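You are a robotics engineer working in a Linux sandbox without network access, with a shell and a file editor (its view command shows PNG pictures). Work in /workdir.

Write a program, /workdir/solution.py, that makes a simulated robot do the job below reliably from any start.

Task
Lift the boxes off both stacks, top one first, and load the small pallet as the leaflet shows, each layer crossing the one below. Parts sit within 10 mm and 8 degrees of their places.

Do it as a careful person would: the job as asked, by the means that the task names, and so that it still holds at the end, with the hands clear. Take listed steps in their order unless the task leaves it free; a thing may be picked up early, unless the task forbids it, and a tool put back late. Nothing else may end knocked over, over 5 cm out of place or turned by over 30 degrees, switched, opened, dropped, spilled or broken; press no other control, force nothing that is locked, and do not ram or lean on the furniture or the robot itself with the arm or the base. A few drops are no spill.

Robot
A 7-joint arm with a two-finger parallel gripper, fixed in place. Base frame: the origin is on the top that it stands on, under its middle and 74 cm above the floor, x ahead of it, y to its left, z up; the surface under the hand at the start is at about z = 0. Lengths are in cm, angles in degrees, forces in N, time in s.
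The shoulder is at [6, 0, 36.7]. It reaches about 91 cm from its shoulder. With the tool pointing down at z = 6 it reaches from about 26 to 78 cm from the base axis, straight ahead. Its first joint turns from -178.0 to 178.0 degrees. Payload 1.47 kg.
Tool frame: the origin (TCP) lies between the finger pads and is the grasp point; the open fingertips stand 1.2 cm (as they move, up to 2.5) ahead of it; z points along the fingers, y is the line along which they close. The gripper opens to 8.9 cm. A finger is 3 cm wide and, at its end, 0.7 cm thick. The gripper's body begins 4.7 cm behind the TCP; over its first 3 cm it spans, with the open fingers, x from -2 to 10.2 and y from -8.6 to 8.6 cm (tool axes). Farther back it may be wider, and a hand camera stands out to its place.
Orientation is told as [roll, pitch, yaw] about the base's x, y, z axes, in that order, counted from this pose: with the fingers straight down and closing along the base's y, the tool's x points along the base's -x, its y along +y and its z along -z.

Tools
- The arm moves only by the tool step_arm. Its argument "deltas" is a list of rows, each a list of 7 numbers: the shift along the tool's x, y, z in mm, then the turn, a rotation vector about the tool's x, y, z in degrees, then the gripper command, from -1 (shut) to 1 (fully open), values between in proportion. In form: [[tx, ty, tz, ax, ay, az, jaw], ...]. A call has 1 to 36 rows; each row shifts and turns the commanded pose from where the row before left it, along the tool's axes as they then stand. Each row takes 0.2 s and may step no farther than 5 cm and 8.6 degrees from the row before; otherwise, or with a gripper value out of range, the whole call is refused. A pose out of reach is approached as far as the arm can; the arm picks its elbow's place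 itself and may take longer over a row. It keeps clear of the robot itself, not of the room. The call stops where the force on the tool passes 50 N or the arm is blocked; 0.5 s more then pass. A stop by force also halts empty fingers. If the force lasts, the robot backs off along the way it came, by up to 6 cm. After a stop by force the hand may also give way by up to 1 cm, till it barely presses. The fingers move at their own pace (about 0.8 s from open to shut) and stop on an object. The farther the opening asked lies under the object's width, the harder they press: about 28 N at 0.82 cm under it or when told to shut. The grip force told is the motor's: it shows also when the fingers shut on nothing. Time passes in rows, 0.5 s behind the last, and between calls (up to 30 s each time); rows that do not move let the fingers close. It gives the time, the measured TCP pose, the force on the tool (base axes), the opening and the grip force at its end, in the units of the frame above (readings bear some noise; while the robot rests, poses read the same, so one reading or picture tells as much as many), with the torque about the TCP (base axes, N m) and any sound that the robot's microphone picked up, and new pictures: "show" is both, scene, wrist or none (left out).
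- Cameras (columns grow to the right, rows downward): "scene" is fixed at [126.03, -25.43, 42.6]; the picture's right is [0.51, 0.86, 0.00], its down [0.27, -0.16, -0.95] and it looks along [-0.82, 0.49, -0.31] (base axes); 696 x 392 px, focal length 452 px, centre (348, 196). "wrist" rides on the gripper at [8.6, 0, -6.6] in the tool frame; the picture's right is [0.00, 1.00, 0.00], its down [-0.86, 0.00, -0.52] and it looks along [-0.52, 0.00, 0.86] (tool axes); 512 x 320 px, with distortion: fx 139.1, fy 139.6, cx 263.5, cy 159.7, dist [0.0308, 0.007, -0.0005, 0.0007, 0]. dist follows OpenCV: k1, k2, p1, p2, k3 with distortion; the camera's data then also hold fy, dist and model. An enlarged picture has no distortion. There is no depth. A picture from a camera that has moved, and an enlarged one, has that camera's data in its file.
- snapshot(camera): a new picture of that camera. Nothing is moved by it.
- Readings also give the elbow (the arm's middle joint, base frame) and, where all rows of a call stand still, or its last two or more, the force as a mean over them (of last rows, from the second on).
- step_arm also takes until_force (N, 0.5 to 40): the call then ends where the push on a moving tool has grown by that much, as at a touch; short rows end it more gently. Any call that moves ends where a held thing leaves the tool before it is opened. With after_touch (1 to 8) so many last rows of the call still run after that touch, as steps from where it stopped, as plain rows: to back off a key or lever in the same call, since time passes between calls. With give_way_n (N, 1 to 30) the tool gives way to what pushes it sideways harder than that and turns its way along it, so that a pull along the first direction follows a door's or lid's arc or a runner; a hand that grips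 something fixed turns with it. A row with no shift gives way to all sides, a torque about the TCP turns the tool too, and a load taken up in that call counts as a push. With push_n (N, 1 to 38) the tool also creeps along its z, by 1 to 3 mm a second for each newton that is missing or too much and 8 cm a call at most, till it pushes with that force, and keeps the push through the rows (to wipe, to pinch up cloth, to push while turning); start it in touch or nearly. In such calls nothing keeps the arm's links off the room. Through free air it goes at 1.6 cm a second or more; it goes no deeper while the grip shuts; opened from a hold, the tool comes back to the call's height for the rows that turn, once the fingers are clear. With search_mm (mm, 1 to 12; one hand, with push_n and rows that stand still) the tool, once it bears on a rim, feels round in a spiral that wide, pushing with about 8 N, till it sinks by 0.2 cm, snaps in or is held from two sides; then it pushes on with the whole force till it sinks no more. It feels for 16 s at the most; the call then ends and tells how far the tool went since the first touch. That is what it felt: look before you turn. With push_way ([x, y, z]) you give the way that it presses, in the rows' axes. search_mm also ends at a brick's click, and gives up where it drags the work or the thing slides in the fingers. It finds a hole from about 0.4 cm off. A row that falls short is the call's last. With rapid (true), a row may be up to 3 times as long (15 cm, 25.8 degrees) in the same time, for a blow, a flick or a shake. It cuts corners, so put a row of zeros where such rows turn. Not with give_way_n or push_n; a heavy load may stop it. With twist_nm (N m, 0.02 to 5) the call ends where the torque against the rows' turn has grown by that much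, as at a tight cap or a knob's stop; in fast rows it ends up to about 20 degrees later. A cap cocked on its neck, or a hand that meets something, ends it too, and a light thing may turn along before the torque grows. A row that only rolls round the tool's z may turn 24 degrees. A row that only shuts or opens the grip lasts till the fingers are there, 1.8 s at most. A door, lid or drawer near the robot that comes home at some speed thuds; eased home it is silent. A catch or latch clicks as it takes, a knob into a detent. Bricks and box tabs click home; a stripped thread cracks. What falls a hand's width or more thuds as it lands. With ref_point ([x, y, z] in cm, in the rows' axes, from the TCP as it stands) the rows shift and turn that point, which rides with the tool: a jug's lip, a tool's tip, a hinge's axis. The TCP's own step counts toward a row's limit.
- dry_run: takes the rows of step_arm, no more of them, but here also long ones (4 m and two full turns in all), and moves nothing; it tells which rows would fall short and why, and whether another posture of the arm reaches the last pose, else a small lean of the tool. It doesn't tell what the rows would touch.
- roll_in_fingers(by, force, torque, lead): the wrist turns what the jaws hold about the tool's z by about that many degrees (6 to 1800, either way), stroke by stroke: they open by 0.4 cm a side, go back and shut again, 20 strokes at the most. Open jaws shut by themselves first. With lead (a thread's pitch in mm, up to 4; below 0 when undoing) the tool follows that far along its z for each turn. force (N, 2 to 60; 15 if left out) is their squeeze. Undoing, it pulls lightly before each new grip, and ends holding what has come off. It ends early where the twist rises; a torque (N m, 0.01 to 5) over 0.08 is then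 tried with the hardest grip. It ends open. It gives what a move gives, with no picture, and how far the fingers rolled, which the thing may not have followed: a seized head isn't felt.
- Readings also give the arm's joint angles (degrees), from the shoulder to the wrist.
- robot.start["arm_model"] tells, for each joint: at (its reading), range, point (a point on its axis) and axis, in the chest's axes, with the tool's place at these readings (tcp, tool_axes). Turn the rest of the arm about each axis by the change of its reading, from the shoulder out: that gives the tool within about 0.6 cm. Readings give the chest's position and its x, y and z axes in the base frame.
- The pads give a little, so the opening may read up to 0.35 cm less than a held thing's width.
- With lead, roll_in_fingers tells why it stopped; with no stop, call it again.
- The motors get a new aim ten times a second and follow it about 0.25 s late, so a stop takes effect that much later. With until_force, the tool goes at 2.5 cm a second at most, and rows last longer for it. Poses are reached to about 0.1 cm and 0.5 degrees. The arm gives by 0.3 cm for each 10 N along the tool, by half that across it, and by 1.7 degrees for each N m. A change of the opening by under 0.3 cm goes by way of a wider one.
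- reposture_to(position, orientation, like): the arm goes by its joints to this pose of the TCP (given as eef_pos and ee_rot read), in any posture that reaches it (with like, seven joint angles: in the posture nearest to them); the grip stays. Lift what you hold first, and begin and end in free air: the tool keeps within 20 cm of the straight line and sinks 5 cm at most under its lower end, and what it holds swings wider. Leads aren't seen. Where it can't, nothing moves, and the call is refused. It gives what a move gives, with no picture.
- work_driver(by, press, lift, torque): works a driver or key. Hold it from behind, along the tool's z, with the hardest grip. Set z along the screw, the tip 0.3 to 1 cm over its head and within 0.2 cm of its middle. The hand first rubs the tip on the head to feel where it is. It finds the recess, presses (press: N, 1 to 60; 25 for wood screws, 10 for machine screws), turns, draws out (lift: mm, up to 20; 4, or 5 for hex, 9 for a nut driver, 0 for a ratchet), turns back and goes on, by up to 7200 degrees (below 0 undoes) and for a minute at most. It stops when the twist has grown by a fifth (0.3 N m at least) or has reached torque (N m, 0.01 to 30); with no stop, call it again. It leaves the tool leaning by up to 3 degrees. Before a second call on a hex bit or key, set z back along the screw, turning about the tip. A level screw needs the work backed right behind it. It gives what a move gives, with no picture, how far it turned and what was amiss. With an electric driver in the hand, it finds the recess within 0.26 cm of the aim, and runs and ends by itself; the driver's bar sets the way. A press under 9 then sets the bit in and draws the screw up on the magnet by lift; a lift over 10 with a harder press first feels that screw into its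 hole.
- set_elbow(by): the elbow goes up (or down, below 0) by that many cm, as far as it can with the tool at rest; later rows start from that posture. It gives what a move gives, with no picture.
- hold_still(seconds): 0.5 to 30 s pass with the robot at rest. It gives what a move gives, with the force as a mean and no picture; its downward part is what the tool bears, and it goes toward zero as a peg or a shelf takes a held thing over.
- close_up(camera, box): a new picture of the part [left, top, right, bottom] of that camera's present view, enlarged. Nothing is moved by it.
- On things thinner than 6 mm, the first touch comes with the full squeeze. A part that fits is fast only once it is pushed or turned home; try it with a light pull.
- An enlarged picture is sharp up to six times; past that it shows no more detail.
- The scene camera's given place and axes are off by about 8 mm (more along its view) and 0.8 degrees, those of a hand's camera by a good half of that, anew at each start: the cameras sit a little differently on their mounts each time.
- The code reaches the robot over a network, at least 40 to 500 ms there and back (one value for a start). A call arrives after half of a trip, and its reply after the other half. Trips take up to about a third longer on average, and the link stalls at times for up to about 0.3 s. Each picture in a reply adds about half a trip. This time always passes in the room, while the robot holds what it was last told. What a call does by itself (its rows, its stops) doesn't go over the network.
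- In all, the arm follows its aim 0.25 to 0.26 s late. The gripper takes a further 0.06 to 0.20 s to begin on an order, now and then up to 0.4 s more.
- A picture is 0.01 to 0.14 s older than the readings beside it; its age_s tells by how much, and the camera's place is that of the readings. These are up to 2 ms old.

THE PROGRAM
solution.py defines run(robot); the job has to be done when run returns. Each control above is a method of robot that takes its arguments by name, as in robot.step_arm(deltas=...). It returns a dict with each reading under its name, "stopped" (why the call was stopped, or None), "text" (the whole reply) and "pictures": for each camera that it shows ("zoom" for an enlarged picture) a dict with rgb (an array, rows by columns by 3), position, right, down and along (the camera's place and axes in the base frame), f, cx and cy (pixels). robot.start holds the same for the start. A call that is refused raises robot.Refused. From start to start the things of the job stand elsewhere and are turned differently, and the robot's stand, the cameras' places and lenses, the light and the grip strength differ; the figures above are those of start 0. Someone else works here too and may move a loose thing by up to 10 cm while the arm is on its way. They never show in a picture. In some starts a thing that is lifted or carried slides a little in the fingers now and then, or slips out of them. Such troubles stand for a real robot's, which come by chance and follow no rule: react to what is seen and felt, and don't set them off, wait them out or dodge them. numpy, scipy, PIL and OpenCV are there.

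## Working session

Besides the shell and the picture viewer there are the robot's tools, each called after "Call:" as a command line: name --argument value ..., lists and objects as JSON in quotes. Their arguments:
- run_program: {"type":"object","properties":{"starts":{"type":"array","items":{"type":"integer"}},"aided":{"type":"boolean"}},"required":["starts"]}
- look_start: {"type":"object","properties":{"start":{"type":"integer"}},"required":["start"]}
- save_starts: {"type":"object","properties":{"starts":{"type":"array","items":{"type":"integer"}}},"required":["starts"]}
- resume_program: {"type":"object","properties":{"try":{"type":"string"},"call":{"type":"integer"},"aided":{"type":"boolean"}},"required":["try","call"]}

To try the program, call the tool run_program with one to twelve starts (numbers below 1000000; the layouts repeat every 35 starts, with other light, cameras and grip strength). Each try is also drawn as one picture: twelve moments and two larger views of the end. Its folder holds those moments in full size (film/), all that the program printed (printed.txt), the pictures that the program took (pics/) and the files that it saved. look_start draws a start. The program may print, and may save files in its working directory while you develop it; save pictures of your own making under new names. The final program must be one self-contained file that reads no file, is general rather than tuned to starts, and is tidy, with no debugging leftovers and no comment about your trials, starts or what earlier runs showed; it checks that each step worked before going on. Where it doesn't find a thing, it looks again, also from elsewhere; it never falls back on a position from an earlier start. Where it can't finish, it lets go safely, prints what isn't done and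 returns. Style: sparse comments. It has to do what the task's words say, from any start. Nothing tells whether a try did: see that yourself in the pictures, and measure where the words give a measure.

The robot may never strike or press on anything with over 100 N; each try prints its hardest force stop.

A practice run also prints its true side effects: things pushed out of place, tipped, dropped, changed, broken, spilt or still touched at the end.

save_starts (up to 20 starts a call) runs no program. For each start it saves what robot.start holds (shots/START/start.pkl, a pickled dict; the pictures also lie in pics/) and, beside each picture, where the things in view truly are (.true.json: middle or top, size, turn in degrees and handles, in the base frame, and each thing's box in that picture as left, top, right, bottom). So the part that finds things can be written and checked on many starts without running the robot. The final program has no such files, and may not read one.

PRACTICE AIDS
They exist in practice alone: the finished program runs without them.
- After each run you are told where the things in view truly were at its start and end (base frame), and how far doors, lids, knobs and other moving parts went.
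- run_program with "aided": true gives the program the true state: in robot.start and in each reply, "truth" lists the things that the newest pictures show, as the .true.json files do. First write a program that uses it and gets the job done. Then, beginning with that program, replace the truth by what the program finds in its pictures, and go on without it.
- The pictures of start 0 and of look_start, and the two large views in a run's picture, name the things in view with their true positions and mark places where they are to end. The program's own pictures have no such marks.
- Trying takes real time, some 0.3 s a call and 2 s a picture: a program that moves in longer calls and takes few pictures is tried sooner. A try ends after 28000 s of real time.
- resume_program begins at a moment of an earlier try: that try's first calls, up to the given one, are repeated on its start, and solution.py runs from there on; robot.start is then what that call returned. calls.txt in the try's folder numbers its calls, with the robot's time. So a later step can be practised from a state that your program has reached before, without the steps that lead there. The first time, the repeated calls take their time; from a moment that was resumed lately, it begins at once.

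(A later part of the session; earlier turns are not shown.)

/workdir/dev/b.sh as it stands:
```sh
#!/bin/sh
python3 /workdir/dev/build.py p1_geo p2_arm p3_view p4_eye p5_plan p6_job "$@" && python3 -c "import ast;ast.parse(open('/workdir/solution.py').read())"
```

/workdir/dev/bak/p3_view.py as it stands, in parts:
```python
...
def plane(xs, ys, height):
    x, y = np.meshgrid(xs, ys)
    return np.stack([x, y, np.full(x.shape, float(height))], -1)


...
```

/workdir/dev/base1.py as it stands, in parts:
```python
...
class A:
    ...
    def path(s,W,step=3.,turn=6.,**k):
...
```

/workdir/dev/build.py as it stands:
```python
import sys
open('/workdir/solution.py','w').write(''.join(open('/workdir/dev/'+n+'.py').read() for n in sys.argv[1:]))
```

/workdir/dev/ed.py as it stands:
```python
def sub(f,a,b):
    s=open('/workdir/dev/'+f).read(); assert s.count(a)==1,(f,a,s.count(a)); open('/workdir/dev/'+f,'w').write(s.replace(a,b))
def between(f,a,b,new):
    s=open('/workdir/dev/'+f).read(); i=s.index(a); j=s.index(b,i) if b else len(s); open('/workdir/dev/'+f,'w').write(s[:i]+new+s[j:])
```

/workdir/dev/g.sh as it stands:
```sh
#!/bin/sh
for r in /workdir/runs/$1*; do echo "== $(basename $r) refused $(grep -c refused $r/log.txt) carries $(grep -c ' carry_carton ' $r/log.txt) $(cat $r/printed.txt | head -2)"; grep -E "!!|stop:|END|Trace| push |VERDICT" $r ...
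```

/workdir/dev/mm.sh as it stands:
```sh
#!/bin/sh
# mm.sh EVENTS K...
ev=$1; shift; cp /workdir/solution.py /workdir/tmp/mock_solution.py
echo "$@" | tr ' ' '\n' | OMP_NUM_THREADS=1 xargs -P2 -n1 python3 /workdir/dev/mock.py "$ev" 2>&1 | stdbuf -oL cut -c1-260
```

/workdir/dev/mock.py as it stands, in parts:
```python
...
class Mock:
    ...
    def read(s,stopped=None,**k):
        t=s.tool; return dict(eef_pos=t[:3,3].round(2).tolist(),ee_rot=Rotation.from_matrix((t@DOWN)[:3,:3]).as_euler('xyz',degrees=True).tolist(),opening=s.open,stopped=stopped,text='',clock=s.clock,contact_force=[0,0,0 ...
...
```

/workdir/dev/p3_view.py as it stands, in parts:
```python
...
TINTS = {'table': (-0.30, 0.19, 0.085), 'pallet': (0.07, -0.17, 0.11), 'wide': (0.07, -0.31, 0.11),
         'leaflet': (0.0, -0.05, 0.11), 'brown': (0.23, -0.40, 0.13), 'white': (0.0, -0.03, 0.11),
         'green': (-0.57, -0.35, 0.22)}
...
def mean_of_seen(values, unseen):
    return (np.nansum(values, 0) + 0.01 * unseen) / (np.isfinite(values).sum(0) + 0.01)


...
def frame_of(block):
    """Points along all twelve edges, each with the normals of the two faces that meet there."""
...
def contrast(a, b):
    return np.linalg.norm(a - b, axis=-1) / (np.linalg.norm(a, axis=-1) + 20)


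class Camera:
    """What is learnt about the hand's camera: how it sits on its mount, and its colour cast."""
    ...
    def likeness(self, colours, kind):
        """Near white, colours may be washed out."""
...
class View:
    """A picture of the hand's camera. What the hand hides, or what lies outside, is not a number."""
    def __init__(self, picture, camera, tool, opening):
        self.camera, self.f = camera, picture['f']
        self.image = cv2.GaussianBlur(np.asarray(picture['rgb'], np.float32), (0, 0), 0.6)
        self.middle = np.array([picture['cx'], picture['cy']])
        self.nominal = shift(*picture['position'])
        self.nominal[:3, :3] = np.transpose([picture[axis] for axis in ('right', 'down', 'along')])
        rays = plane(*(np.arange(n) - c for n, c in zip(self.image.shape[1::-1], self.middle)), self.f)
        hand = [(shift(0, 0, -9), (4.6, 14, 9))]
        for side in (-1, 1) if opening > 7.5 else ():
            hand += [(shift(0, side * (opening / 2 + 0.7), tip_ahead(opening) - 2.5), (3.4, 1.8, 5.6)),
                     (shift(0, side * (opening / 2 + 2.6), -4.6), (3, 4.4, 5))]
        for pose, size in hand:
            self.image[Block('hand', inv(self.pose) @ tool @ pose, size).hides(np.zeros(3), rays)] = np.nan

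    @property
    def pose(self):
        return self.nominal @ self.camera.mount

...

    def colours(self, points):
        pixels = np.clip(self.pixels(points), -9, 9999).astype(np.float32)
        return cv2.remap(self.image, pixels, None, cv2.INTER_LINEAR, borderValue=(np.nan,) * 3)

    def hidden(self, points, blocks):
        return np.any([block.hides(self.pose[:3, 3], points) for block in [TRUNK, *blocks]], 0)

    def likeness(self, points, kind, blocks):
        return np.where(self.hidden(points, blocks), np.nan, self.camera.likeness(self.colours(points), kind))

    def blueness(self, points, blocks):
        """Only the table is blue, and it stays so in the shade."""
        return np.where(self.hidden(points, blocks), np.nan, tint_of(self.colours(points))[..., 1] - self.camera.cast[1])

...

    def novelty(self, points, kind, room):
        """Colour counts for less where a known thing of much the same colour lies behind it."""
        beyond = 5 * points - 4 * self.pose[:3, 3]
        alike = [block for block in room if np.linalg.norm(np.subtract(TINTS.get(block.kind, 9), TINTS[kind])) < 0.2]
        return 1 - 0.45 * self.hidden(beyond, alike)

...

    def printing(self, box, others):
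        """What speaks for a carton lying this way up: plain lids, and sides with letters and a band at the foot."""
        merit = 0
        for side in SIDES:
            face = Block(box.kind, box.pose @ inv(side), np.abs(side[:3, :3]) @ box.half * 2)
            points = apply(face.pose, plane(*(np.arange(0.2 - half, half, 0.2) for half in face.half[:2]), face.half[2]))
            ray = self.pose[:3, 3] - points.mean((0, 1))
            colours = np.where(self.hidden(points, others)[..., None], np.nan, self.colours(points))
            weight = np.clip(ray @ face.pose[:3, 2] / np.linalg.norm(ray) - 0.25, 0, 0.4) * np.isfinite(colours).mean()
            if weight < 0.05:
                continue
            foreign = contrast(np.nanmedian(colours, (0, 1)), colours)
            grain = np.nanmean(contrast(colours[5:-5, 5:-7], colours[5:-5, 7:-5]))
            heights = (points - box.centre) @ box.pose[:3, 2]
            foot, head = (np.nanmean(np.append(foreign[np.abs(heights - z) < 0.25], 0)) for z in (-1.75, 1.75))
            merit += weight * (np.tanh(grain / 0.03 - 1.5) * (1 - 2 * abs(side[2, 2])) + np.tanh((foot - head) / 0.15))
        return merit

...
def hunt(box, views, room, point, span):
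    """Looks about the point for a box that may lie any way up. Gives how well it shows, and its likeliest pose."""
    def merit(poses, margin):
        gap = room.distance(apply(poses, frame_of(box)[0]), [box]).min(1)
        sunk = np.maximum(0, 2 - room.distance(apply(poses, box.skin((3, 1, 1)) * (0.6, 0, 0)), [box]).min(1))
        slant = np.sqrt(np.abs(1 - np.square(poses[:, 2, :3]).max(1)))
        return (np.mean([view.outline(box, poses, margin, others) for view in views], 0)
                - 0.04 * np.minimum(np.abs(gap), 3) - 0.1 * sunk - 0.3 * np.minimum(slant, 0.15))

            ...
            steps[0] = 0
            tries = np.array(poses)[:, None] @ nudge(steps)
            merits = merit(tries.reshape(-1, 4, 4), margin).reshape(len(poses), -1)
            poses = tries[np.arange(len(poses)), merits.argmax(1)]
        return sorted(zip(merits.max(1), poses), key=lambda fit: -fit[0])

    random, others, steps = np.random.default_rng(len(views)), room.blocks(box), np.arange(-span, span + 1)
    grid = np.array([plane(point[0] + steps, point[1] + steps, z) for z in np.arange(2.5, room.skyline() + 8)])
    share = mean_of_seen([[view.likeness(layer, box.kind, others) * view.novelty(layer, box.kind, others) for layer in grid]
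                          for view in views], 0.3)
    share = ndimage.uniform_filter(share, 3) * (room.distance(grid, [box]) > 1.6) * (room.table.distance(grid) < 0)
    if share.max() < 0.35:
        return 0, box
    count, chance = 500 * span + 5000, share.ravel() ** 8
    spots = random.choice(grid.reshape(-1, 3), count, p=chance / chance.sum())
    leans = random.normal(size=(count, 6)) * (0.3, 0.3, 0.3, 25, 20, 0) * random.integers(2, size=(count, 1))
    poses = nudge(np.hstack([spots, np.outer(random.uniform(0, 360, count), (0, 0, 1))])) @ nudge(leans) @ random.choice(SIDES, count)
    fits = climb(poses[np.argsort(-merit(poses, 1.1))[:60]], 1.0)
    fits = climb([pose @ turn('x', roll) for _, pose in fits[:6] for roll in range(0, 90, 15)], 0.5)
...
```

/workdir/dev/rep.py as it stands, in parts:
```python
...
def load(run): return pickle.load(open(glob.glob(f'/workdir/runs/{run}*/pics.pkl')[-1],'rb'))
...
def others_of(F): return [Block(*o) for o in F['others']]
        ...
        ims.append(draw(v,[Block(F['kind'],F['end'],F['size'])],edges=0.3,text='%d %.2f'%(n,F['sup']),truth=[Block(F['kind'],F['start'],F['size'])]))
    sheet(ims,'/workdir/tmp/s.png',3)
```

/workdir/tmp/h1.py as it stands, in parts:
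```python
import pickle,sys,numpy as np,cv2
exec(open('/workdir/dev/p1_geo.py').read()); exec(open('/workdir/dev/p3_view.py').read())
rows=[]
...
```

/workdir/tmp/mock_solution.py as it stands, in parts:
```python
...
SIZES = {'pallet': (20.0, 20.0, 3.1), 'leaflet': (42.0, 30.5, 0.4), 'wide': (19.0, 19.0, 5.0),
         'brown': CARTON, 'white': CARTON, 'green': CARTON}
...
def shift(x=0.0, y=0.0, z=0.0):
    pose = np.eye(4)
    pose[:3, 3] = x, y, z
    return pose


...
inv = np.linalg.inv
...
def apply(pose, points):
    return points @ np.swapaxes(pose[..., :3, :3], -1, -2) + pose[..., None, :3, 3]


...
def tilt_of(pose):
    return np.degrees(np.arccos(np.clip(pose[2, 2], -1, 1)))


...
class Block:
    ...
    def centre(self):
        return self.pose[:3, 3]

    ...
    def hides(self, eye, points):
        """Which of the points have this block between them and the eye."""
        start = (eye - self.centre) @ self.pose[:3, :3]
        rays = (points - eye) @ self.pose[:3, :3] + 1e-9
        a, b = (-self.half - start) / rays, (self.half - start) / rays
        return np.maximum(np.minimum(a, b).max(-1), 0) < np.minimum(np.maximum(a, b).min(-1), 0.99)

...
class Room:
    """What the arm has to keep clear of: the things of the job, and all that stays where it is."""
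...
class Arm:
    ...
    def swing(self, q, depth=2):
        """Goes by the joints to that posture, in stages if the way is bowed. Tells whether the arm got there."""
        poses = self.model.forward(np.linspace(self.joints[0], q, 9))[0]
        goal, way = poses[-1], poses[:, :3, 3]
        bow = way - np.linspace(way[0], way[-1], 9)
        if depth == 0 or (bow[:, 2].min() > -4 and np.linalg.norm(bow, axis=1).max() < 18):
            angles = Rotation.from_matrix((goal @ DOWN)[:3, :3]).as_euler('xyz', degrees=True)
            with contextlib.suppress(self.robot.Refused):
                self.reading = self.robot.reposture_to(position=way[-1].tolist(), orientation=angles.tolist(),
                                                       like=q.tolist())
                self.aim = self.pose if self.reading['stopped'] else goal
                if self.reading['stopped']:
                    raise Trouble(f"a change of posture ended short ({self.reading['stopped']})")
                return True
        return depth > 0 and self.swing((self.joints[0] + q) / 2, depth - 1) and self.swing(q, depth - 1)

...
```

```bash
cd /workdir; kill -- -$(cat /tmp/bash_jobs.1000/8f3e59c016e0/pid) 2>/dev/null; cp dev/p*.py dev/bak/; cat > tmp/e.py <<'EOF'
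import sys; sys.path.insert(0,'/workdir/dev')
from ed import *
F='p3_view.py'
sub(F,"""        rays = plane(*(np.arange(n) - c for n, c in zip(self.image.shape[1::-1], self.middle)), self.f)
        hand =""","""        hand =""")
sub(F,"""size).hides(np.zeros(3), rays)] = np.nan
""","""size).hides(np.zeros(3), self.rays)] = np.nan

    @property
    def rays(self):
        return plane(*(np.arange(n) - c for n, c in zip(self.image.shape[1::-1], self.middle)), self.f)
""")
sub(F,"""    def colours(self, points):
        pixels = np.clip(self.pixels(points), -9, 9999).astype(np.float32)
        return cv2.remap(self.image, pixels, None, cv2.INTER_LINEAR, borderValue=(np.nan,) * 3)
""","""    def sample(self, image, points):
        pixels = np.clip(self.pixels(points), -9, 9999).astype(np.float32)
        return cv2.remap(image, pixels, None, cv2.INTER_LINEAR, borderValue=(np.nan,) * 3)

    def colours(self, points):
        return self.sample(self.image, points)
""")
between(F,"    def novelty(self","    def printing(",'''    def clues(self, kind, others):
        """How much each pixel speaks for a plain face of such a box, and how much for a printed one.

        Its colour counts for less where a known thing may show the same; print is all that is new on the table.
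        """
        far = apply(self.pose, self.rays)
        alike = [block for block in others if block.kind == 'leaflet'
                 or np.linalg.norm(np.subtract(TINTS.get(block.kind, 9), TINTS[kind])) < 0.2]
        plain = self.camera.likeness(self.image, kind) * (1 - 0.45 * self.hidden(far, alike))
        return np.dstack([plain, np.maximum(plain, 0.8 * (self.blueness(far, others) < 0.05))]).astype(np.float32)

    def outline(self, block, poses, margin, others, clues):
        """How well the block's outline shows at each of the poses."""
        points, first, second = frame_of(block)
        rays = apply(inv(poses), self.pose[None, :3, 3]) - points
        first_shows, second_shows = ((rays * normal).sum(-1) > 0 for normal in (first, second))
        deep, inner, outer = (apply(poses, points + out * (first + second)) for out in (-1.2, -margin, margin))
        plain, printed = np.moveaxis(self.sample(clues, deep) + self.sample(clues, inner), -1, 0) / 2
        marks = np.where(np.where(first_shows, first[:, 2], second[:, 2]), plain, printed)
        marks *= np.minimum(contrast(self.colours(inner), self.colours(outer)) / 0.25, 1)
        marks[np.isnan(marks) | (margin < 0.4 and self.hidden(outer, others))] = 0.45
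        return np.average(marks, 1, (first_shows != second_shows) + 1e-9)

''')
sub(F,"""            if weight < 0.05:
                continue
            foreign = contrast(np.nanmedian(colours, (0, 1)), colours)
            grain = np.nanmean(contrast(colours[5:-5, 5:-7], colours[5:-5, 7:-5]))
""","""            if weight < 0.05:
                continue
            foreign = contrast(np.nanmedian(colours, (0, 1)), colours)
            grain = mean_of_seen(contrast(colours[5:-5, 5:-7], colours[5:-5, 7:-5]).ravel(), 0.045)
""")
sub(F,"""(np.nanmean(np.append(foreign[np.abs(heights - z) < 0.25], 0)) for z""","""(mean_of_seen(foreign[np.abs(heights - z) < 0.25], 0) for z""")
sub(F,"np.mean([view.outline(box, poses, margin, others) for view in views], 0)","np.mean([view.outline(box, poses, margin, others, clues[view]) for view in views], 0)")
sub(F,"""    share = mean_of_seen([[view.likeness(layer, box.kind, others) * view.novelty(layer, box.kind, others) for layer in grid]
                          for view in views], 0.3)
""","""    clues = {view: view.clues(box.kind, others) for view in views}
    share = mean_of_seen([[np.where(view.hidden(layer, others), np.nan, view.sample(clues[view], layer)[..., 0])
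                           for layer in grid] for view in views], 0.3)
""")
EOF
python3 tmp/e.py; cat > tmp/h3.py <<'EOF'
exec(open('/workdir/dev/rep.py').read().split("if __name__")[0])
C=[c for c in pickle.load(open('/workdir/tmp/H.pkl','rb')) if c[1]['spans']==26][int(sys.argv[1])::int(sys.argv[2])]
for name,F,t,pics in C:
    cam=Camera(); cam.mount,cam.cast=F['mount'],F['cast']; views=[View(p,cam,tool,op) for p,tool,op in pics]
    room=Room(); O=others_of(F); room.fixtures=[o for o in O if o.kind not in SIZES or o.kind=='leaflet']; room.things=[o for o in O if o not in room.fixtures]
    t0=time.time(); box=Block(F['kind'],F['start']); s,b=hunt(box,views,room,box.centre,26); e=np.linalg.norm(b.centre-t['centre']); t0=time.time()-t0
    room.things.append(Block(F['kind'],shift(*t['centre']),(8,8,14)) if t['tilt']>45 and t['centre'][2]>5 else Block(F['kind'],F['end']))
    s2,b2=hunt(box,views,room,box.centre,26)
    print(name[9:],F['kind'][:2],F['pics'][0],t['tilt'],'was %.2f now %.2f err %.2f up %.0f| phantom %.2f'%(F['sup'],s,e,tilt_of(b.pose),s2),b2.centre.round(),'%.0fs'%t0,flush=True)
EOF
export OMP_NUM_THREADS=1; timeout 560 python3 tmp/h3.py 0 2 > tmp/a.txt 2>&1 & timeout 560 python3 tmp/h3.py 1 2 > tmp/b.txt 2>&1; wait; sort tmp/a.txt tmp/b.txt
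```

```text
159 gr 61 0 was 0.80 now 0.83 err 0.13 up 0| phantom 0.45 [47. 12. 24.] 8s
171 gr 65 0 was 0.77 now 0.81 err 0.18 up 0| phantom 0.43 [26. 40. 25.] 8s
172 gr 65 0 was 0.81 now 0.83 err 0.14 up 0| phantom 0.43 [45. -5. 29.] 10s
176 gr 91 0 was 0.73 now 0.72 err 0.13 up 0| phantom 0.41 [ 32. -22.  29.] 11s
177 gr 69 0 was 0.73 now 0.80 err 0.10 up 0| phantom 0.44 [ 54. -13.  29.] 11s
178 gr 61 0 was 0.80 now 0.83 err 0.11 up 0| phantom 0.45 [ 79. -56.   7.] 10s
180 gr 73 0 was 0.78 now 0.80 err 0.07 up 0| phantom 0.43 [39.  8. 29.] 9s
204 gr 61 0 was 0.78 now 0.81 err 0.10 up 0| phantom 0.45 [93. 36. 24.] 11s
241 br 33 90 was 0.85 now 0.83 err 0.11 up 90| phantom 0.34 [31. 18.  8.] 12s
241 br 44 90 was 0.81 now 0.79 err 0.17 up 90| phantom 0.45 [59. 44.  2.] 12s
241 br 49 90 was 0.81 now 0.91 err 0.10 up 90| phantom 0.45 [ 68. -51.   2.] 10s
241 wh 82 0 was 0.93 now 0.93 err 0.10 up 0| phantom 0.43 [ 66. -57.   2.] 10s
250 br 31 0 was 0.89 now 0.92 err 0.11 up 0| phantom 0.43 [ 22. -26.  21.] 9s
250 gr 101 90 was 0.51 now 0.58 err 0.07 up 90| phantom 0.44 [53.  3. 29.] 9s
250 gr 111 90 was 0.50 now 0.65 err 0.08 up 89| phantom 0.45 [59.  9. 21.] 8s
250 gr 120 90 was 0.55 now 0.67 err 0.09 up 91| phantom 0.43 [36.  6. 25.] 8s
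250 gr 91 90 was 0.45 now 0.72 err 0.05 up 90| phantom 0.44 [36.  6. 25.] 10s
250 gr 96 90 was 0.49 now 0.71 err 0.19 up 91| phantom 0.00 [54. 48.  2.] 10s
250 wh 67 0 was 0.92 now 0.95 err 0.32 up 0| phantom 0.36 [ 18. -59.   2.] 9s
254 br 33 0 was 0.69 now 0.67 err 0.29 up 2| phantom 0.33 [42. -7. 20.] 10s
254 gr 109 90 was 0.62 now 0.73 err 0.19 up 89| phantom 0.00 [-14. -52.   2.] 11s
254 gr 119 90 was 0.60 now 0.72 err 0.03 up 90| phantom 0.00 [  8. -72.   2.] 11s
254 gr 94 90 was 0.54 now 0.77 err 0.22 up 89| phantom 0.00 [  8. -52.   2.] 8s
254 gr 99 90 was 0.58 now 0.72 err 0.31 up 90| phantom 0.00 [ 30. -51.   2.] 10s
254 wh 62 0 was 0.95 now 0.94 err 0.34 up 0| phantom 0.38 [ 22. -56.   2.] 11s
257 br 29 0 was 0.88 now 0.93 err 0.17 up 0| phantom 0.43 [ 16. -27.  21.] 10s
257 gr 106 90 was 0.51 now 0.64 err 0.22 up 90| phantom 0.37 [ 13. -48.  20.] 10s
257 gr 81 90 was 0.47 now 0.75 err 0.13 up 90| phantom 0.40 [ 19. -25.   7.] 10s
257 gr 86 90 was 0.59 now 0.72 err 0.21 up 91| phantom 0.45 [ 53. -81.   7.] 11s
257 gr 96 90 was 0.52 now 0.68 err 0.25 up 90| phantom 0.43 [ 15. -27.  11.] 10s
257 wh 65 0 was 0.94 now 0.95 err 0.29 up 0| phantom 0.40 [ -1. -82.   7.] 10s
262 br 37 90 was 0.91 now 0.89 err 0.10 up 90| phantom 0.45 [50. 44. 17.] 8s
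262 gr 118 90 was 0.74 now 0.76 err 0.19 up 90| phantom 0.46 [49. 61. 28.] 10s
262 gr 130 90 was 0.53 now 0.80 err 0.18 up 90| phantom 0.46 [47. 61. 27.] 10s
262 gr 135 90 was 0.48 now 0.66 err 0.20 up 89| phantom 0.46 [-10.  27.  28.] 10s
262 gr 140 90 was 0.52 now 0.62 err 0.18 up 90| phantom 0.45 [64. 60. 26.] 10s
262 gr 96 0 was 0.70 now 0.79 err 0.21 up 0| phantom 0.45 [59. 42. 18.] 11s
262 wh 68 0 was 0.96 now 0.95 err 0.33 up 0| phantom 0.56 [53. 51.  2.] 9s
271 br 29 90 was 0.71 now 0.85 err 0.11 up 90| phantom 0.42 [ 19. -25.  21.] 9s
271 gr 108 90 was 0.60 now 0.80 err 0.28 up 88| phantom 0.45 [105.  67.   6.] 5s
271 gr 83 90 was 0.60 now 0.75 err 0.17 up 90| phantom 0.45 [49. 14. 24.] 10s
271 gr 88 90 was 0.64 now 0.74 err 0.20 up 87| phantom 0.45 [28. 41. 25.] 10s
271 gr 98 90 was 0.64 now 0.67 err 0.08 up 90| phantom 0.32 [58. 18.  7.] 9s
271 wh 67 0 was 0.85 now 0.86 err 0.44 up 2| phantom 0.36 [-14. -77.   7.] 9s
```

```bash
cd /workdir && sh dev/b.sh x_dev x_drop && cd dev && timeout 570 ./mm.sh "{}" 12 17 9 26
```

```text
12 166s worst 0.25 troubles 2 push 1 []
17 198s worst 0.33 troubles 4 push 0 []
9 200s worst 0.37 troubles 3 push 1 []
26 171s worst 0.23 troubles 3 push 0 []
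```

Call:
run_program --starts '[250,257,254,262]' --aided true

```text
start 250: the program ran to its end; ended at 960 s after 441 calls; force stops 0; side effects: none; picture: runs/029_start250/film.png
truly, at the start (base frame, cm): wide flat box middle [25.2, -18.8, 16.9], turned 67.0 degrees; brown gearbox box middle [23.3, -23.0, 12.0], turned 157.0 degrees; brown gearbox box middle [27.1, -14.5, 12.0], turned 155.0 degrees; brown gearbox box middle [52.1, 23.5, 12.0], turned 75.0 degrees; brown gearbox box middle [66.6, 14.7, 12.0], turned 85.0 degrees; white coupling box middle [23.1, -23.1, 7.2], turned 157.0 degrees; white coupling box middle [26.9, -14.4, 7.2], turned 156.0 degrees; white coupling box middle [52.1, 23.8, 7.2], turned 75.0 degrees; white coupling box middle [66.6, 14.6, 7.2], turned 85.0 degrees; green filter box middle [23.3, -23.1, 2.4], turned 156.0 degrees; green filter box middle [27.3, -14.4, 2.4], turned 155.0 degrees; green filter box middle [52.1, 23.8, 2.4], turned 75.0 degrees; green filter box middle [66.5, 14.4, 2.4], turned 86.0 degrees; small pallet middle [42.4, 2.8, 1.6], turned 45.0 degrees; pallet load leaflet middle [36.3, 44.1, 13.3], turned 42.0 degrees
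truly, at the end (base frame, cm): wide flat box middle [42.4, 2.8, 5.6], turned 135.0 degrees; brown gearbox box middle [39.9, -4.2, 10.4], turned -45.0 degrees; brown gearbox box middle [35.4, 5.3, 10.4], turned -135.0 degrees; brown gearbox box middle [49.4, 0.2, 10.4], turned 45.0 degrees; brown gearbox box middle [44.9, 9.9, 10.4], turned 135.0 degrees; white coupling box middle [39.7, 9.4, 15.2], turned -135.0 degrees; white coupling box middle [45.1, -4.1, 15.2], turned 45.0 degrees; white coupling box middle [49.4, 5.4, 15.2], turned 135.0 degrees; green filter box middle [39.9, -4.1, 20.0], turned -45.0 degrees; green filter box middle [35.3, 5.2, 20.0], turned -135.0 degrees; green filter box middle [45.0, 9.8, 20.0], turned 135.0 degrees; green filter box middle [49.6, 0.3, 20.0], turned 45.0 degrees; small pallet middle [42.5, 2.8, 1.6], turned 45.0 degrees

start 257: the program ran to its end; ended at 764 s after 423 calls; force stops 0; side effects: none; picture: runs/029_start257/film.png
truly, at the start (base frame, cm): wide flat box middle [19.3, -22.0, 16.9], turned 18.0 degrees; brown gearbox box middle [14.9, -23.3, 12.0], turned 107.0 degrees; brown gearbox box middle [23.8, -20.7, 12.0], turned 106.0 degrees; brown gearbox box middle [53.1, 13.8, 12.0], turned 115.0 degrees; brown gearbox box middle [63.7, 31.4, 12.0], turned -36.0 degrees; white coupling box middle [14.7, -23.2, 7.2], turned 107.0 degrees; white coupling box middle [23.8, -20.4, 7.2], turned 107.0 degrees; white coupling box middle [52.9, 13.9, 7.2], turned 115.0 degrees; white coupling box middle [63.5, 31.4, 7.2], turned -37.0 degrees; green filter box middle [14.8, -23.3, 2.4], turned 106.0 degrees; green filter box middle [24.0, -20.8, 2.4], turned 106.0 degrees; green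 filter box middle [52.9, 14.0, 2.4], turned 115.0 degrees; green filter box middle [63.3, 31.6, 2.4], turned -35.0 degrees; small pallet middle [38.9, -0.7, 1.6], turned 45.0 degrees
truly, at the end (base frame, cm): wide flat box middle [39.3, -0.8, 5.6], turned 45.0 degrees; brown gearbox box middle [32.0, 2.0, 10.4], turned -135.0 degrees; brown gearbox box middle [36.3, -7.5, 10.4], turned 135.0 degrees; brown gearbox box middle [41.7, 6.4, 10.4], turned 135.0 degrees; brown gearbox box middle [45.8, -3.4, 10.4], turned 45.0 degrees; white coupling box middle [36.3, 6.4, 15.2], turned -135.0 degrees; white coupling box middle [31.8, -3.1, 15.2], turned 135.0 degrees; white coupling box middle [45.9, 2.1, 15.2], turned 135.0 degrees; white coupling box middle [41.5, -7.7, 15.2], turned -135.0 degrees; green filter box middle [45.8, -3.4, 20.0], turned -135.0 degrees; green filter box middle [36.3, -7.5, 20.0], turned 135.0 degrees; green filter box middle [31.9, 1.9, 20.0], turned 45.0 degrees; green filter box middle [41.7, 6.3, 20.0], turned -45.0 degrees; small pallet middle [39.0, -0.8, 1.6], turned 45.0 degrees

start 254: the program ran to its end; ended at 865 s after 428 calls; force stops 0; side effects: none; picture: runs/029_start254/film.png
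truly, at the start (base frame, cm): wide flat box middle [34.1, -25.3, 16.9], turned 42.0 degrees; brown gearbox box middle [30.6, -28.4, 12.0], turned 132.0 degrees; brown gearbox box middle [37.6, -22.2, 12.0], turned 131.0 degrees; brown gearbox box middle [57.6, 16.0, 12.0], turned 124.0 degrees; brown gearbox box middle [66.8, 24.2, 12.0], turned -69.0 degrees; white coupling box middle [30.4, -28.3, 7.2], turned 132.0 degrees; white coupling box middle [37.5, -22.0, 7.2], turned 132.0 degrees; white coupling box middle [57.3, 16.1, 7.2], turned 123.0 degrees; white coupling box middle [66.6, 24.3, 7.2], turned -70.0 degrees; green filter box middle [30.5, -28.5, 2.4], turned 131.0 degrees; green filter box middle [37.8, -22.2, 2.4], turned 130.0 degrees; green filter box middle [57.4, 16.2, 2.4], turned 124.0 degrees; green filter box middle [66.6, 24.5, 2.4], turned -69.0 degrees; small pallet middle [42.4, 2.8, 1.6], turned 45.0 degrees
truly, at the end (base frame, cm): wide flat box middle [42.4, 2.5, 5.6], turned 135.0 degrees; brown gearbox box middle [49.5, 0.0, 10.4], turned -135.0 degrees; brown gearbox box middle [35.6, 5.3, 10.4], turned -135.0 degrees; brown gearbox box middle [45.0, 9.8, 10.4], turned 135.0 degrees; brown gearbox box middle [39.7, -4.0, 10.4], turned -45.0 degrees; white coupling box middle [39.7, 9.4, 15.2], turned -135.0 degrees; white coupling box middle [49.4, 5.5, 15.2], turned 135.0 degrees; white coupling box middle [45.1, -4.5, 15.2], turned -135.0 degrees; green filter box middle [49.4, 0.1, 20.0], turned -135.0 degrees; green filter box middle [39.9, -4.2, 20.0], turned 135.0 degrees; green filter box middle [45.0, 9.9, 20.0], turned 135.0 degrees; green filter box middle [35.7, 5.3, 20.0], turned -135.0 degrees; small pallet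 middle [42.5, 2.8, 1.6], turned 45.0 degrees

start 262: the program ran to its end; ended at 1031 s after 491 calls; force stops 0; side effects: none; picture: runs/029_start262/film.png
truly, at the start (base frame, cm): wide flat box middle [29.3, 17.8, 16.9], turned -27.0 degrees; brown gearbox box middle [25.2, 20.1, 12.0], turned 62.0 degrees; brown gearbox box middle [33.5, 15.6, 12.0], turned 61.0 degrees; brown gearbox box middle [86.0, -3.6, 12.0], turned 151.0 degrees; brown gearbox box middle [73.9, 15.2, 12.0], turned -126.0 degrees; white coupling box middle [25.2, 20.3, 7.2], turned 62.0 degrees; white coupling box middle [33.6, 15.8, 7.2], turned 62.0 degrees; white coupling box middle [85.7, -3.5, 7.2], turned 151.0 degrees; white coupling box middle [73.9, 15.4, 7.2], turned -127.0 degrees; green filter box middle [25.2, 20.1, 2.4], turned 61.0 degrees; green filter box middle [33.5, 15.4, 2.4], turned 61.0 degrees; green filter box middle [85.7, -3.5, 2.4], turned 151.0 degrees; green filter box middle [74.1, 15.6, 2.4], turned -125.0 degrees
truly, at the end (base frame, cm): wide flat box middle [52.0, 12.4, 5.6], turned 0.0 degrees; brown gearbox box middle [48.9, 18.7, 10.4], turned 0.0 degrees; brown gearbox box middle [55.2, 5.1, 10.4], turned 0.0 degrees; brown gearbox box middle [45.2, 8.7, 10.4], turned 90.0 degrees; brown gearbox box middle [58.7, 15.1, 10.4], turned -90.0 degrees; white coupling box middle [49.3, 5.1, 15.2], turned 0.0 degrees; white coupling box middle [55.2, 18.6, 15.2], turned 0.0 degrees; white coupling box middle [45.3, 14.9, 15.2], turned 90.0 degrees; white coupling box middle [58.8, 9.2, 15.2], turned -90.0 degrees; green filter box middle [45.1, 9.0, 20.0], turned 90.0 degrees; green filter box middle [55.4, 5.1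, 20.0], turned 0.0 degrees; green filter box middle [49.1, 18.5, 20.0], turned -180.0 degrees; green filter box middle [58.7, 15.2, 20.0], turned -90.0 degrees; small pallet middle [52.1, 12.1, 1.6], turned 0.0 degrees
```

```bash
cd /workdir; for s in 250 257 254 262; do echo == $s; grep -E "DROPPED|hunt gr|!!|turn_carton| drag |VERDICT|END" runs/029_start$s/log.txt | sed 's/ mount.*//' | cut -c1-150 | head -24; done
```

```text
== 250
244 DROPPED side brown [  7.16 -51.59   9.08]
244 !! TROUBLE dropped for practice | raise Trouble('dropped for practice') [10.84, -49.53, 23.96] o 0.02 F [-0.7, 0.5, -0.4] 
546 DROPPED side white [  6.58 -54.06   9.12]
546 !! TROUBLE dropped for practice | raise Trouble('dropped for practice') [10.77, -55.28, 24.1] o 0.0 F [-0.2, 0.0, -0.1] 
661 !! TROUBLE the hand met something on its way to a carton | raise Trouble('the hand met something on its way to a carton [52.52, 23.6, 6.18] o 7.97
777 DROPPED end green [62.53 30.16 12.04]
777 !! TROUBLE dropped for practice | raise Trouble('dropped for practice') [58.5, 31.54, 24.08] o 0.01 F [0.6, 0.3, 0.3] 
801     hunt green pic [94, 95, 96, 97, 98] span 26 score 0.71 [61.21 30.46  6.54] up [ 1.    0.01 -0.  ] err 0.05 [ 0.01 -0.04  0.04] yaw 71.2 tilt 9
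801     hunt green pic [94, 95, 96, 97, 98] span 4 score 0.71 [61.17 30.48  6.5 ] up [1. 0. 0.] err 0.04 [-0.03 -0.02  0.  ] yaw -70.6 tilt 90/90
830 turn_carton 
958 VERDICT pallet [-0.07 -0.06] w 0.10/0 | b 0.37/0 0.25/0 0.15/0 0.41/0 | w 0.24/0 10.03/90 0.15/0 0.15/0 | g 0.50/0 0.15/0 0.37/0 0.27/0
958 END cpu 121 pics 113 []
== 257
188 DROPPED side brown [  5.85 -53.22   9.12]
188 !! TROUBLE dropped for practice | raise Trouble('dropped for practice') [8.93, -50.32, 24.12] o 0.01 F [-1.3, 0.7, 0.0] 
443 DROPPED side white [  6.81 -53.02   9.34]
443 !! TROUBLE dropped for practice | raise Trouble('dropped for practice') [10.84, -54.91, 24.05] o 0.0 F [-0.3, 0.0, 0.8] 
558 DROPPED end green [  6.16 -53.42   9.82]
558 !! TROUBLE dropped for practice | raise Trouble('dropped for practice') [10.31, -51.37, 24.06] o 0.01 F [0.3, -0.7, -1.2] 
579     hunt green pic [81, 82, 83, 84, 85] span 26 score 0.75 [  6.92 -53.01   6.56] up [-1.   -0.01  0.02] err 0.17 [0.12 0.09 0.06] yaw -18.2 tilt 
579     hunt green pic [81, 82, 83, 84, 85] span 4 score 0.75 [  6.86 -52.97   6.51] up [ 1. -0.  0.] err 0.14 [0.06 0.13 0.01] yaw 60.3 tilt 90/90
600 turn_carton 
764 VERDICT pallet [-0.01  0.21] w 0.30/0 | b 0.31/0 0.10/0 0.05/0 0.45/0 | w 0.45/0 0.55/0 0.19/0 0.32/0 | g 0.36/0 0.10/0 0.05/0 0.36/0
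764 END cpu 121 pics 106 []
== 254
253 DROPPED high brown [41.84 -8.12 19.66]
253 !! TROUBLE dropped for practice | raise Trouble('dropped for practice') [41.89, -8.17, 24.68] o 0.0 F [-0.5, 0.4, -0.4] 
467 DROPPED side white [  7.66 -51.05   9.12]
467 !! TROUBLE dropped for practice | raise Trouble('dropped for practice') [10.26, -47.6, 24.01] o 0.0 F [0.6, 0.5, -0.8] 
725 DROPPED end green [  7.58 -51.55  11.53]
725 !! TROUBLE dropped for practice | raise Trouble('dropped for practice') [11.41, -48.61, 24.11] o 0.0 F [0.3, -0.2, 0.0] 
750     hunt green pic [95, 96, 97, 98, 99] span 26 score 0.79 [  8.57 -51.39   6.51] up [1.   0.01 0.  ] err 0.20 [ 0.07 -0.19  0.01] yaw -81.7 tilt 
750     hunt green pic [95, 96, 97, 98, 99] span 4 score 0.79 [  8.56 -51.38   6.51] up [1. 0. 0.] err 0.19 [ 0.06 -0.18  0.01] yaw -54.0 tilt 90/90
780 turn_carton 
863 VERDICT pallet [ 0.05 -0.1 ] w 0.32/0 | b 0.19/0 0.19/0 0.31/0 0.27/0 | w 0.24/0 10.03/90 0.55/0 0.17/0 | g 0.13/0 0.25/0 0.17/0 0.37/0
863 END cpu 122 pics 110 []
== 262
282 !! TROUBLE a move ended short (out of reach) | arm.go(*found,step=2.5); arm.grip(OPEN); arm.go(raised(arm.a [15.29, 46.95, 22.73] o 8.85 F [-0.5, 
344 turn_carton 
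461 drag 
520 DROPPED side white [29.55 44.98  9.12]
520 !! TROUBLE dropped for practice | raise Trouble('dropped for practice') [31.61, 41.2, 23.87] o 0.0 F [-0.2, 0.3, -0.2] 
663 !! TROUBLE a move ended short (stopped in row 11: the held thing left the tool; the commanded pose is now the measured one) | arm.go(raised(goal, 
787 !! TROUBLE a move ended short (stopped in row 9: the held thing left the tool; the commanded pose is now the measured one) | arm.go(arm.at_height(
935 DROPPED side green [28.85 45.07  9.12]
935 !! TROUBLE dropped for practice | raise Trouble('dropped for practice') [32.7, 43.1, 23.93] o 0.0 F [-0.6, -1.0, -0.1] 
959     hunt green pic [120, 121, 122, 123, 124] span 26 score 0.88 [25.61 45.18  2.4 ] up [-0. -0.  1.] err 0.15 [-0.09 -0.12  0.  ] yaw 0.3 tilt 0/0
959     hunt green pic [120, 121, 122, 123, 124] span 4 score 0.88 [25.58 45.16  2.41] up [-0.  0.  1.] err 0.18 [-0.12 -0.14  0.01] yaw -0.5 tilt 0/0
1029 VERDICT pallet [-0.13 -0.28] w 0.32/0 | b 0.28/0 0.55/0 0.41/0 0.08/0 | w 0.22/0 0.22/0 0.40/0 0.08/0 | g 0.24/0 0.41/0 0.53/0 0.18/0
1029 END cpu 146 pics 133 []
```

View /workdir/runs/029_start262/film.png

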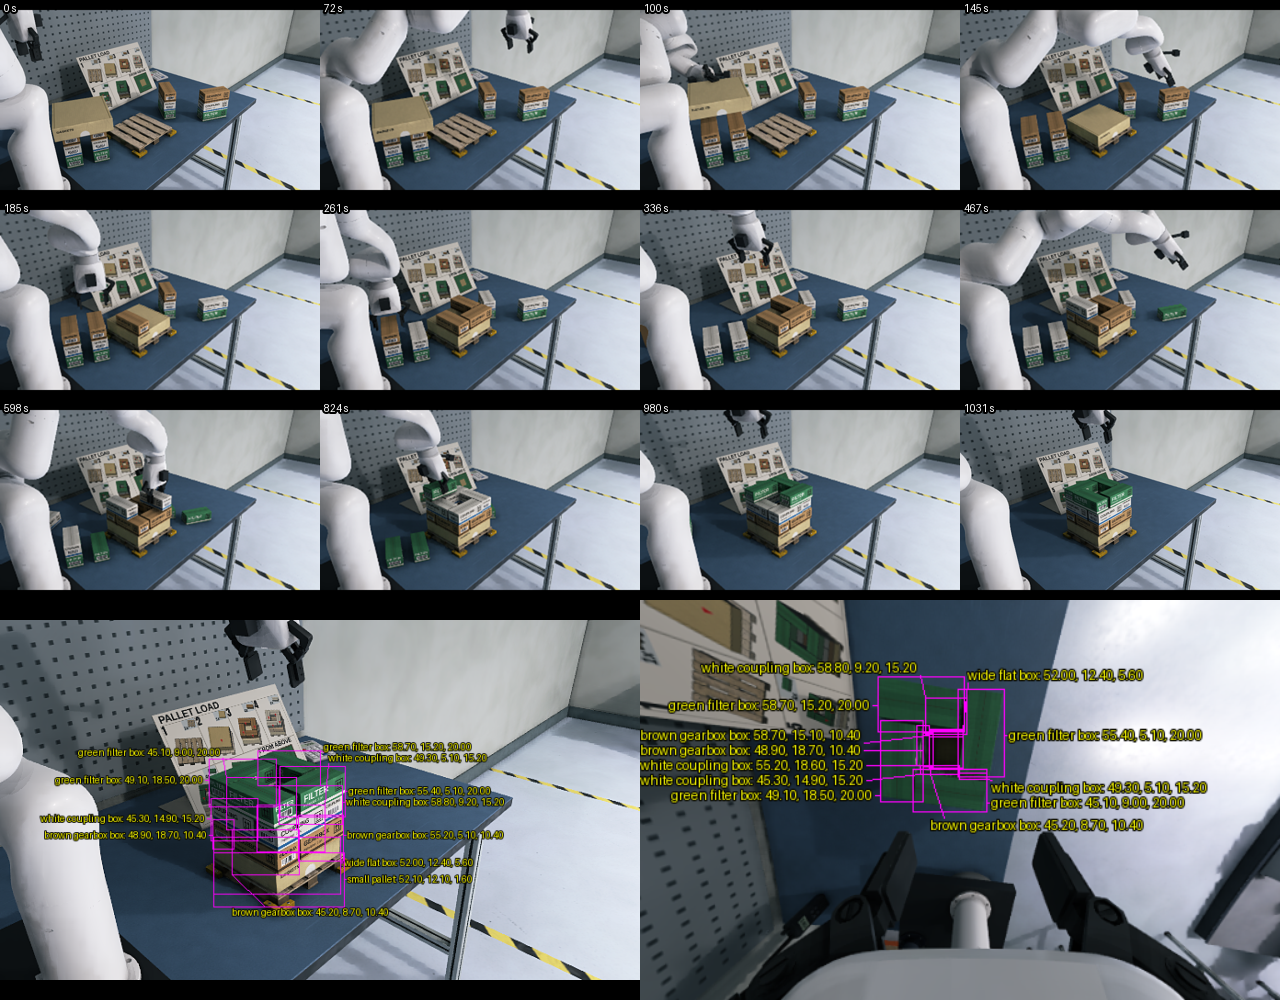

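```bash
cd /workdir; cat > tmp/l1.py <<'EOF'
exec(open('/workdir/dev/rep.py').read().split("if __name__")[0])
seen={}; 
for p in sorted(glob.glob('/workdir/runs/02[2-9]*/pics.pkl'),reverse=True):
    s=int(p.split('start')[1].split('/')[0])
    if s%35 in seen: continue
    try: P,FF=pickle.load(open(p,'rb'))
    except Exception: continue
    F=FF[-1]; L=[Block(*o) for o in F['others'] if o[0]=='leaflet']
    if not L: print('no leaflet',s); continue
    L=L[0]; cam=Camera(); cam.mount,cam.cast=F['mount'],F['cast']; best=None
    pts=apply(L.pose,plane(np.linspace(-21,21,300),np.linspace(15,-15,214),0.2))
    for n in range(0,len(P),1):
        p,tool,op=P[n][:3]; e=np.array(p['position']); ray=e-L.centre; d=np.linalg.norm(ray)
        sc=(ray@L.pose[:3,2])/d**2*max(0,-ray@np.array(p['along'])/d)**2
        if best is None or sc>best[0]*0.6:
            v=View(p,cam,tool,op); c=v.colours(pts[::10,::10]); sc*=np.isfinite(c).mean()**3
            if best is None or sc>best[0]: best=(sc,v)
    im=np.nan_to_num(best[1].colours(pts)); im=np.ascontiguousarray((im*230/np.percentile(im,95)).clip(0,255).astype(np.uint8)[...,::-1]); cv2.putText(im,str(s%35),(250,20),0,0.7,(0,0,255),2); seen[s%35]=im
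print(sorted(seen)); ims=[seen[k] for k in sorted(seen)]
while len(ims)%6: ims.append(ims[0]*0)
cv2.imwrite('/workdir/tmp/s.png',np.vstack([np.hstack(ims[i:i+6]) for i in range(0,len(ims),6)]))
EOF
OMP_NUM_THREADS=1 timeout 560 python3 tmp/l1.py
```

```text
no leaflet 199
no leaflet 164
[0, 1, 2, 3, 4, 5, 7, 8, 9, 10, 12, 14, 16, 17, 18, 19, 20, 21, 22, 23, 25, 26, 27, 28, 29, 30, 31, 32, 33, 34]
```

View /workdir/tmp/s.png

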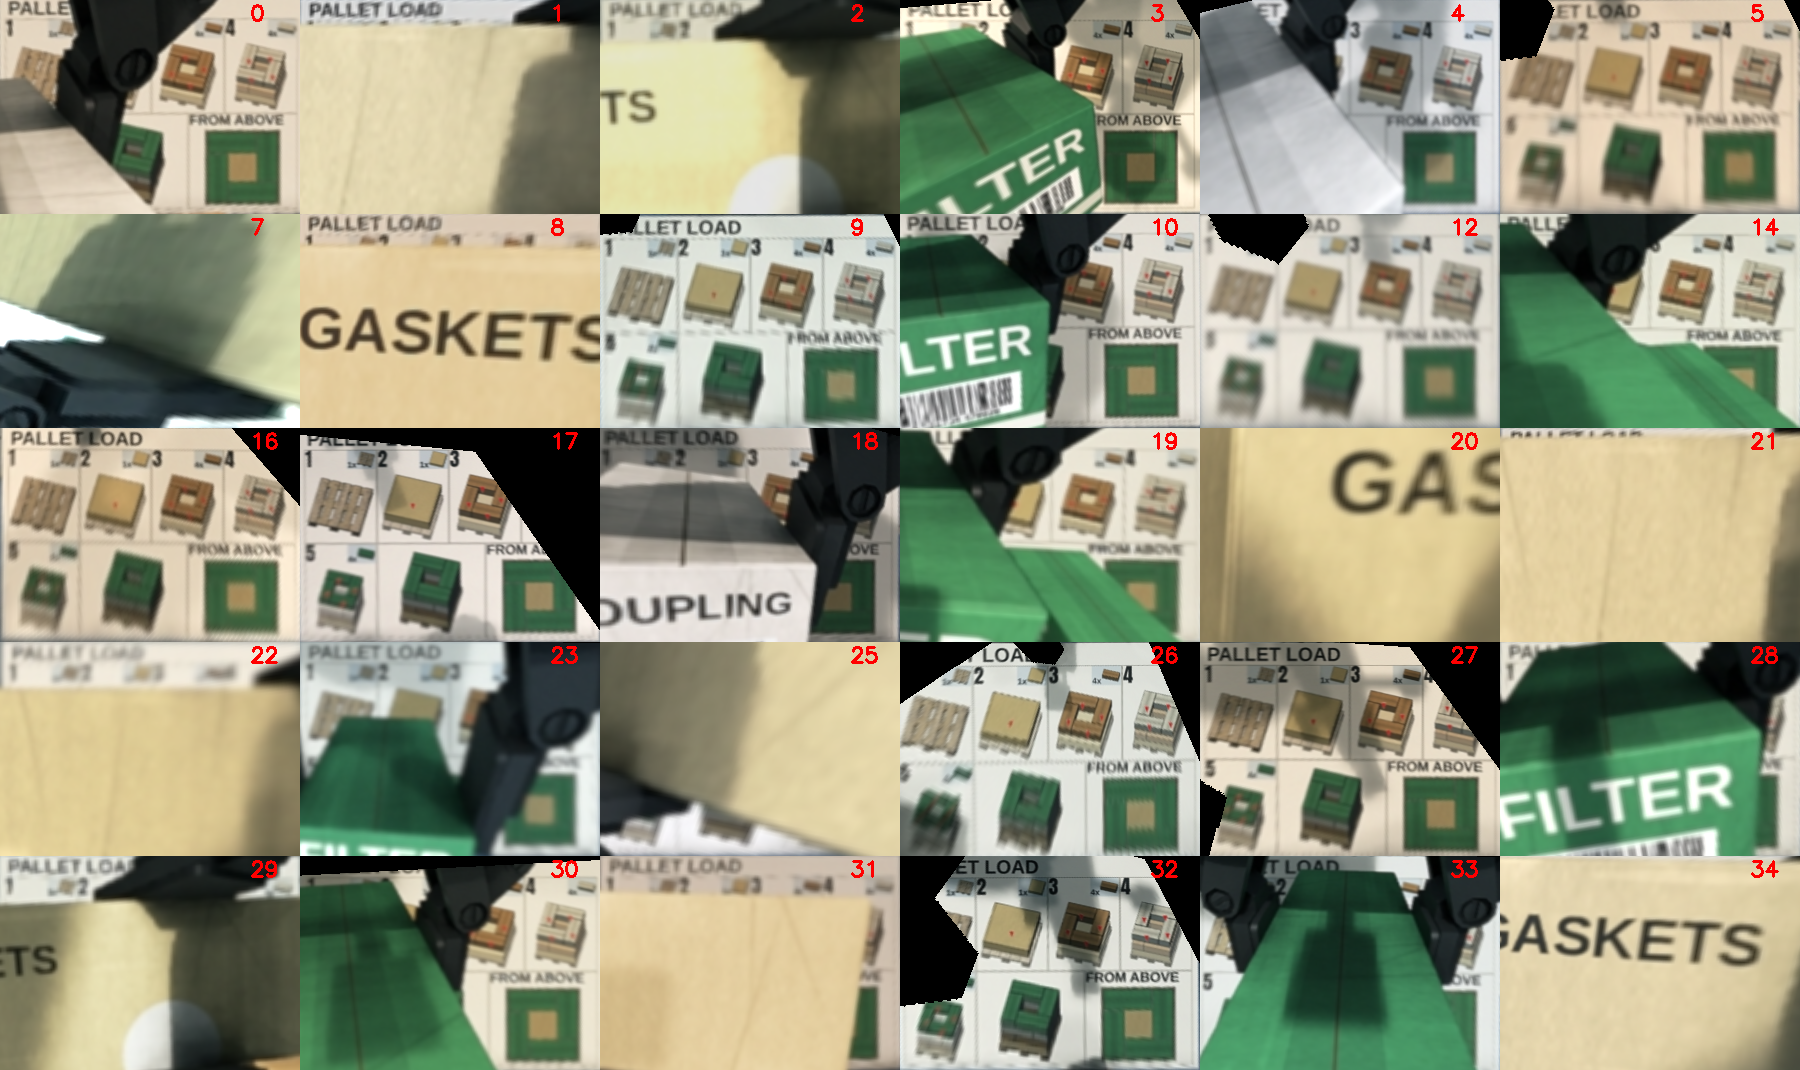

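```bash
cd /workdir; sed -i 's/np.linspace(-21,21,300),np.linspace(15,-15,214)/np.linspace(0,21,260),np.linspace(10,-1,136)/; s/for n in range(0,len(P),1):/for n in [n for n in range(len(P)) if P[n][2]>7.5]:/; s/ray=e-L.centre/ray=e-pts.mean((0,1))/; s/(250,20)/(115,130)/' tmp/l1.py; OMP_NUM_THREADS=1 timeout 560 python3 tmp/l1.py
```

```text
no leaflet 199
no leaflet 164
[0, 1, 2, 3, 4, 5, 7, 8, 9, 10, 12, 14, 16, 17, 18, 19, 20, 21, 22, 23, 25, 26, 27, 28, 29, 30, 31, 32, 33, 34]
```

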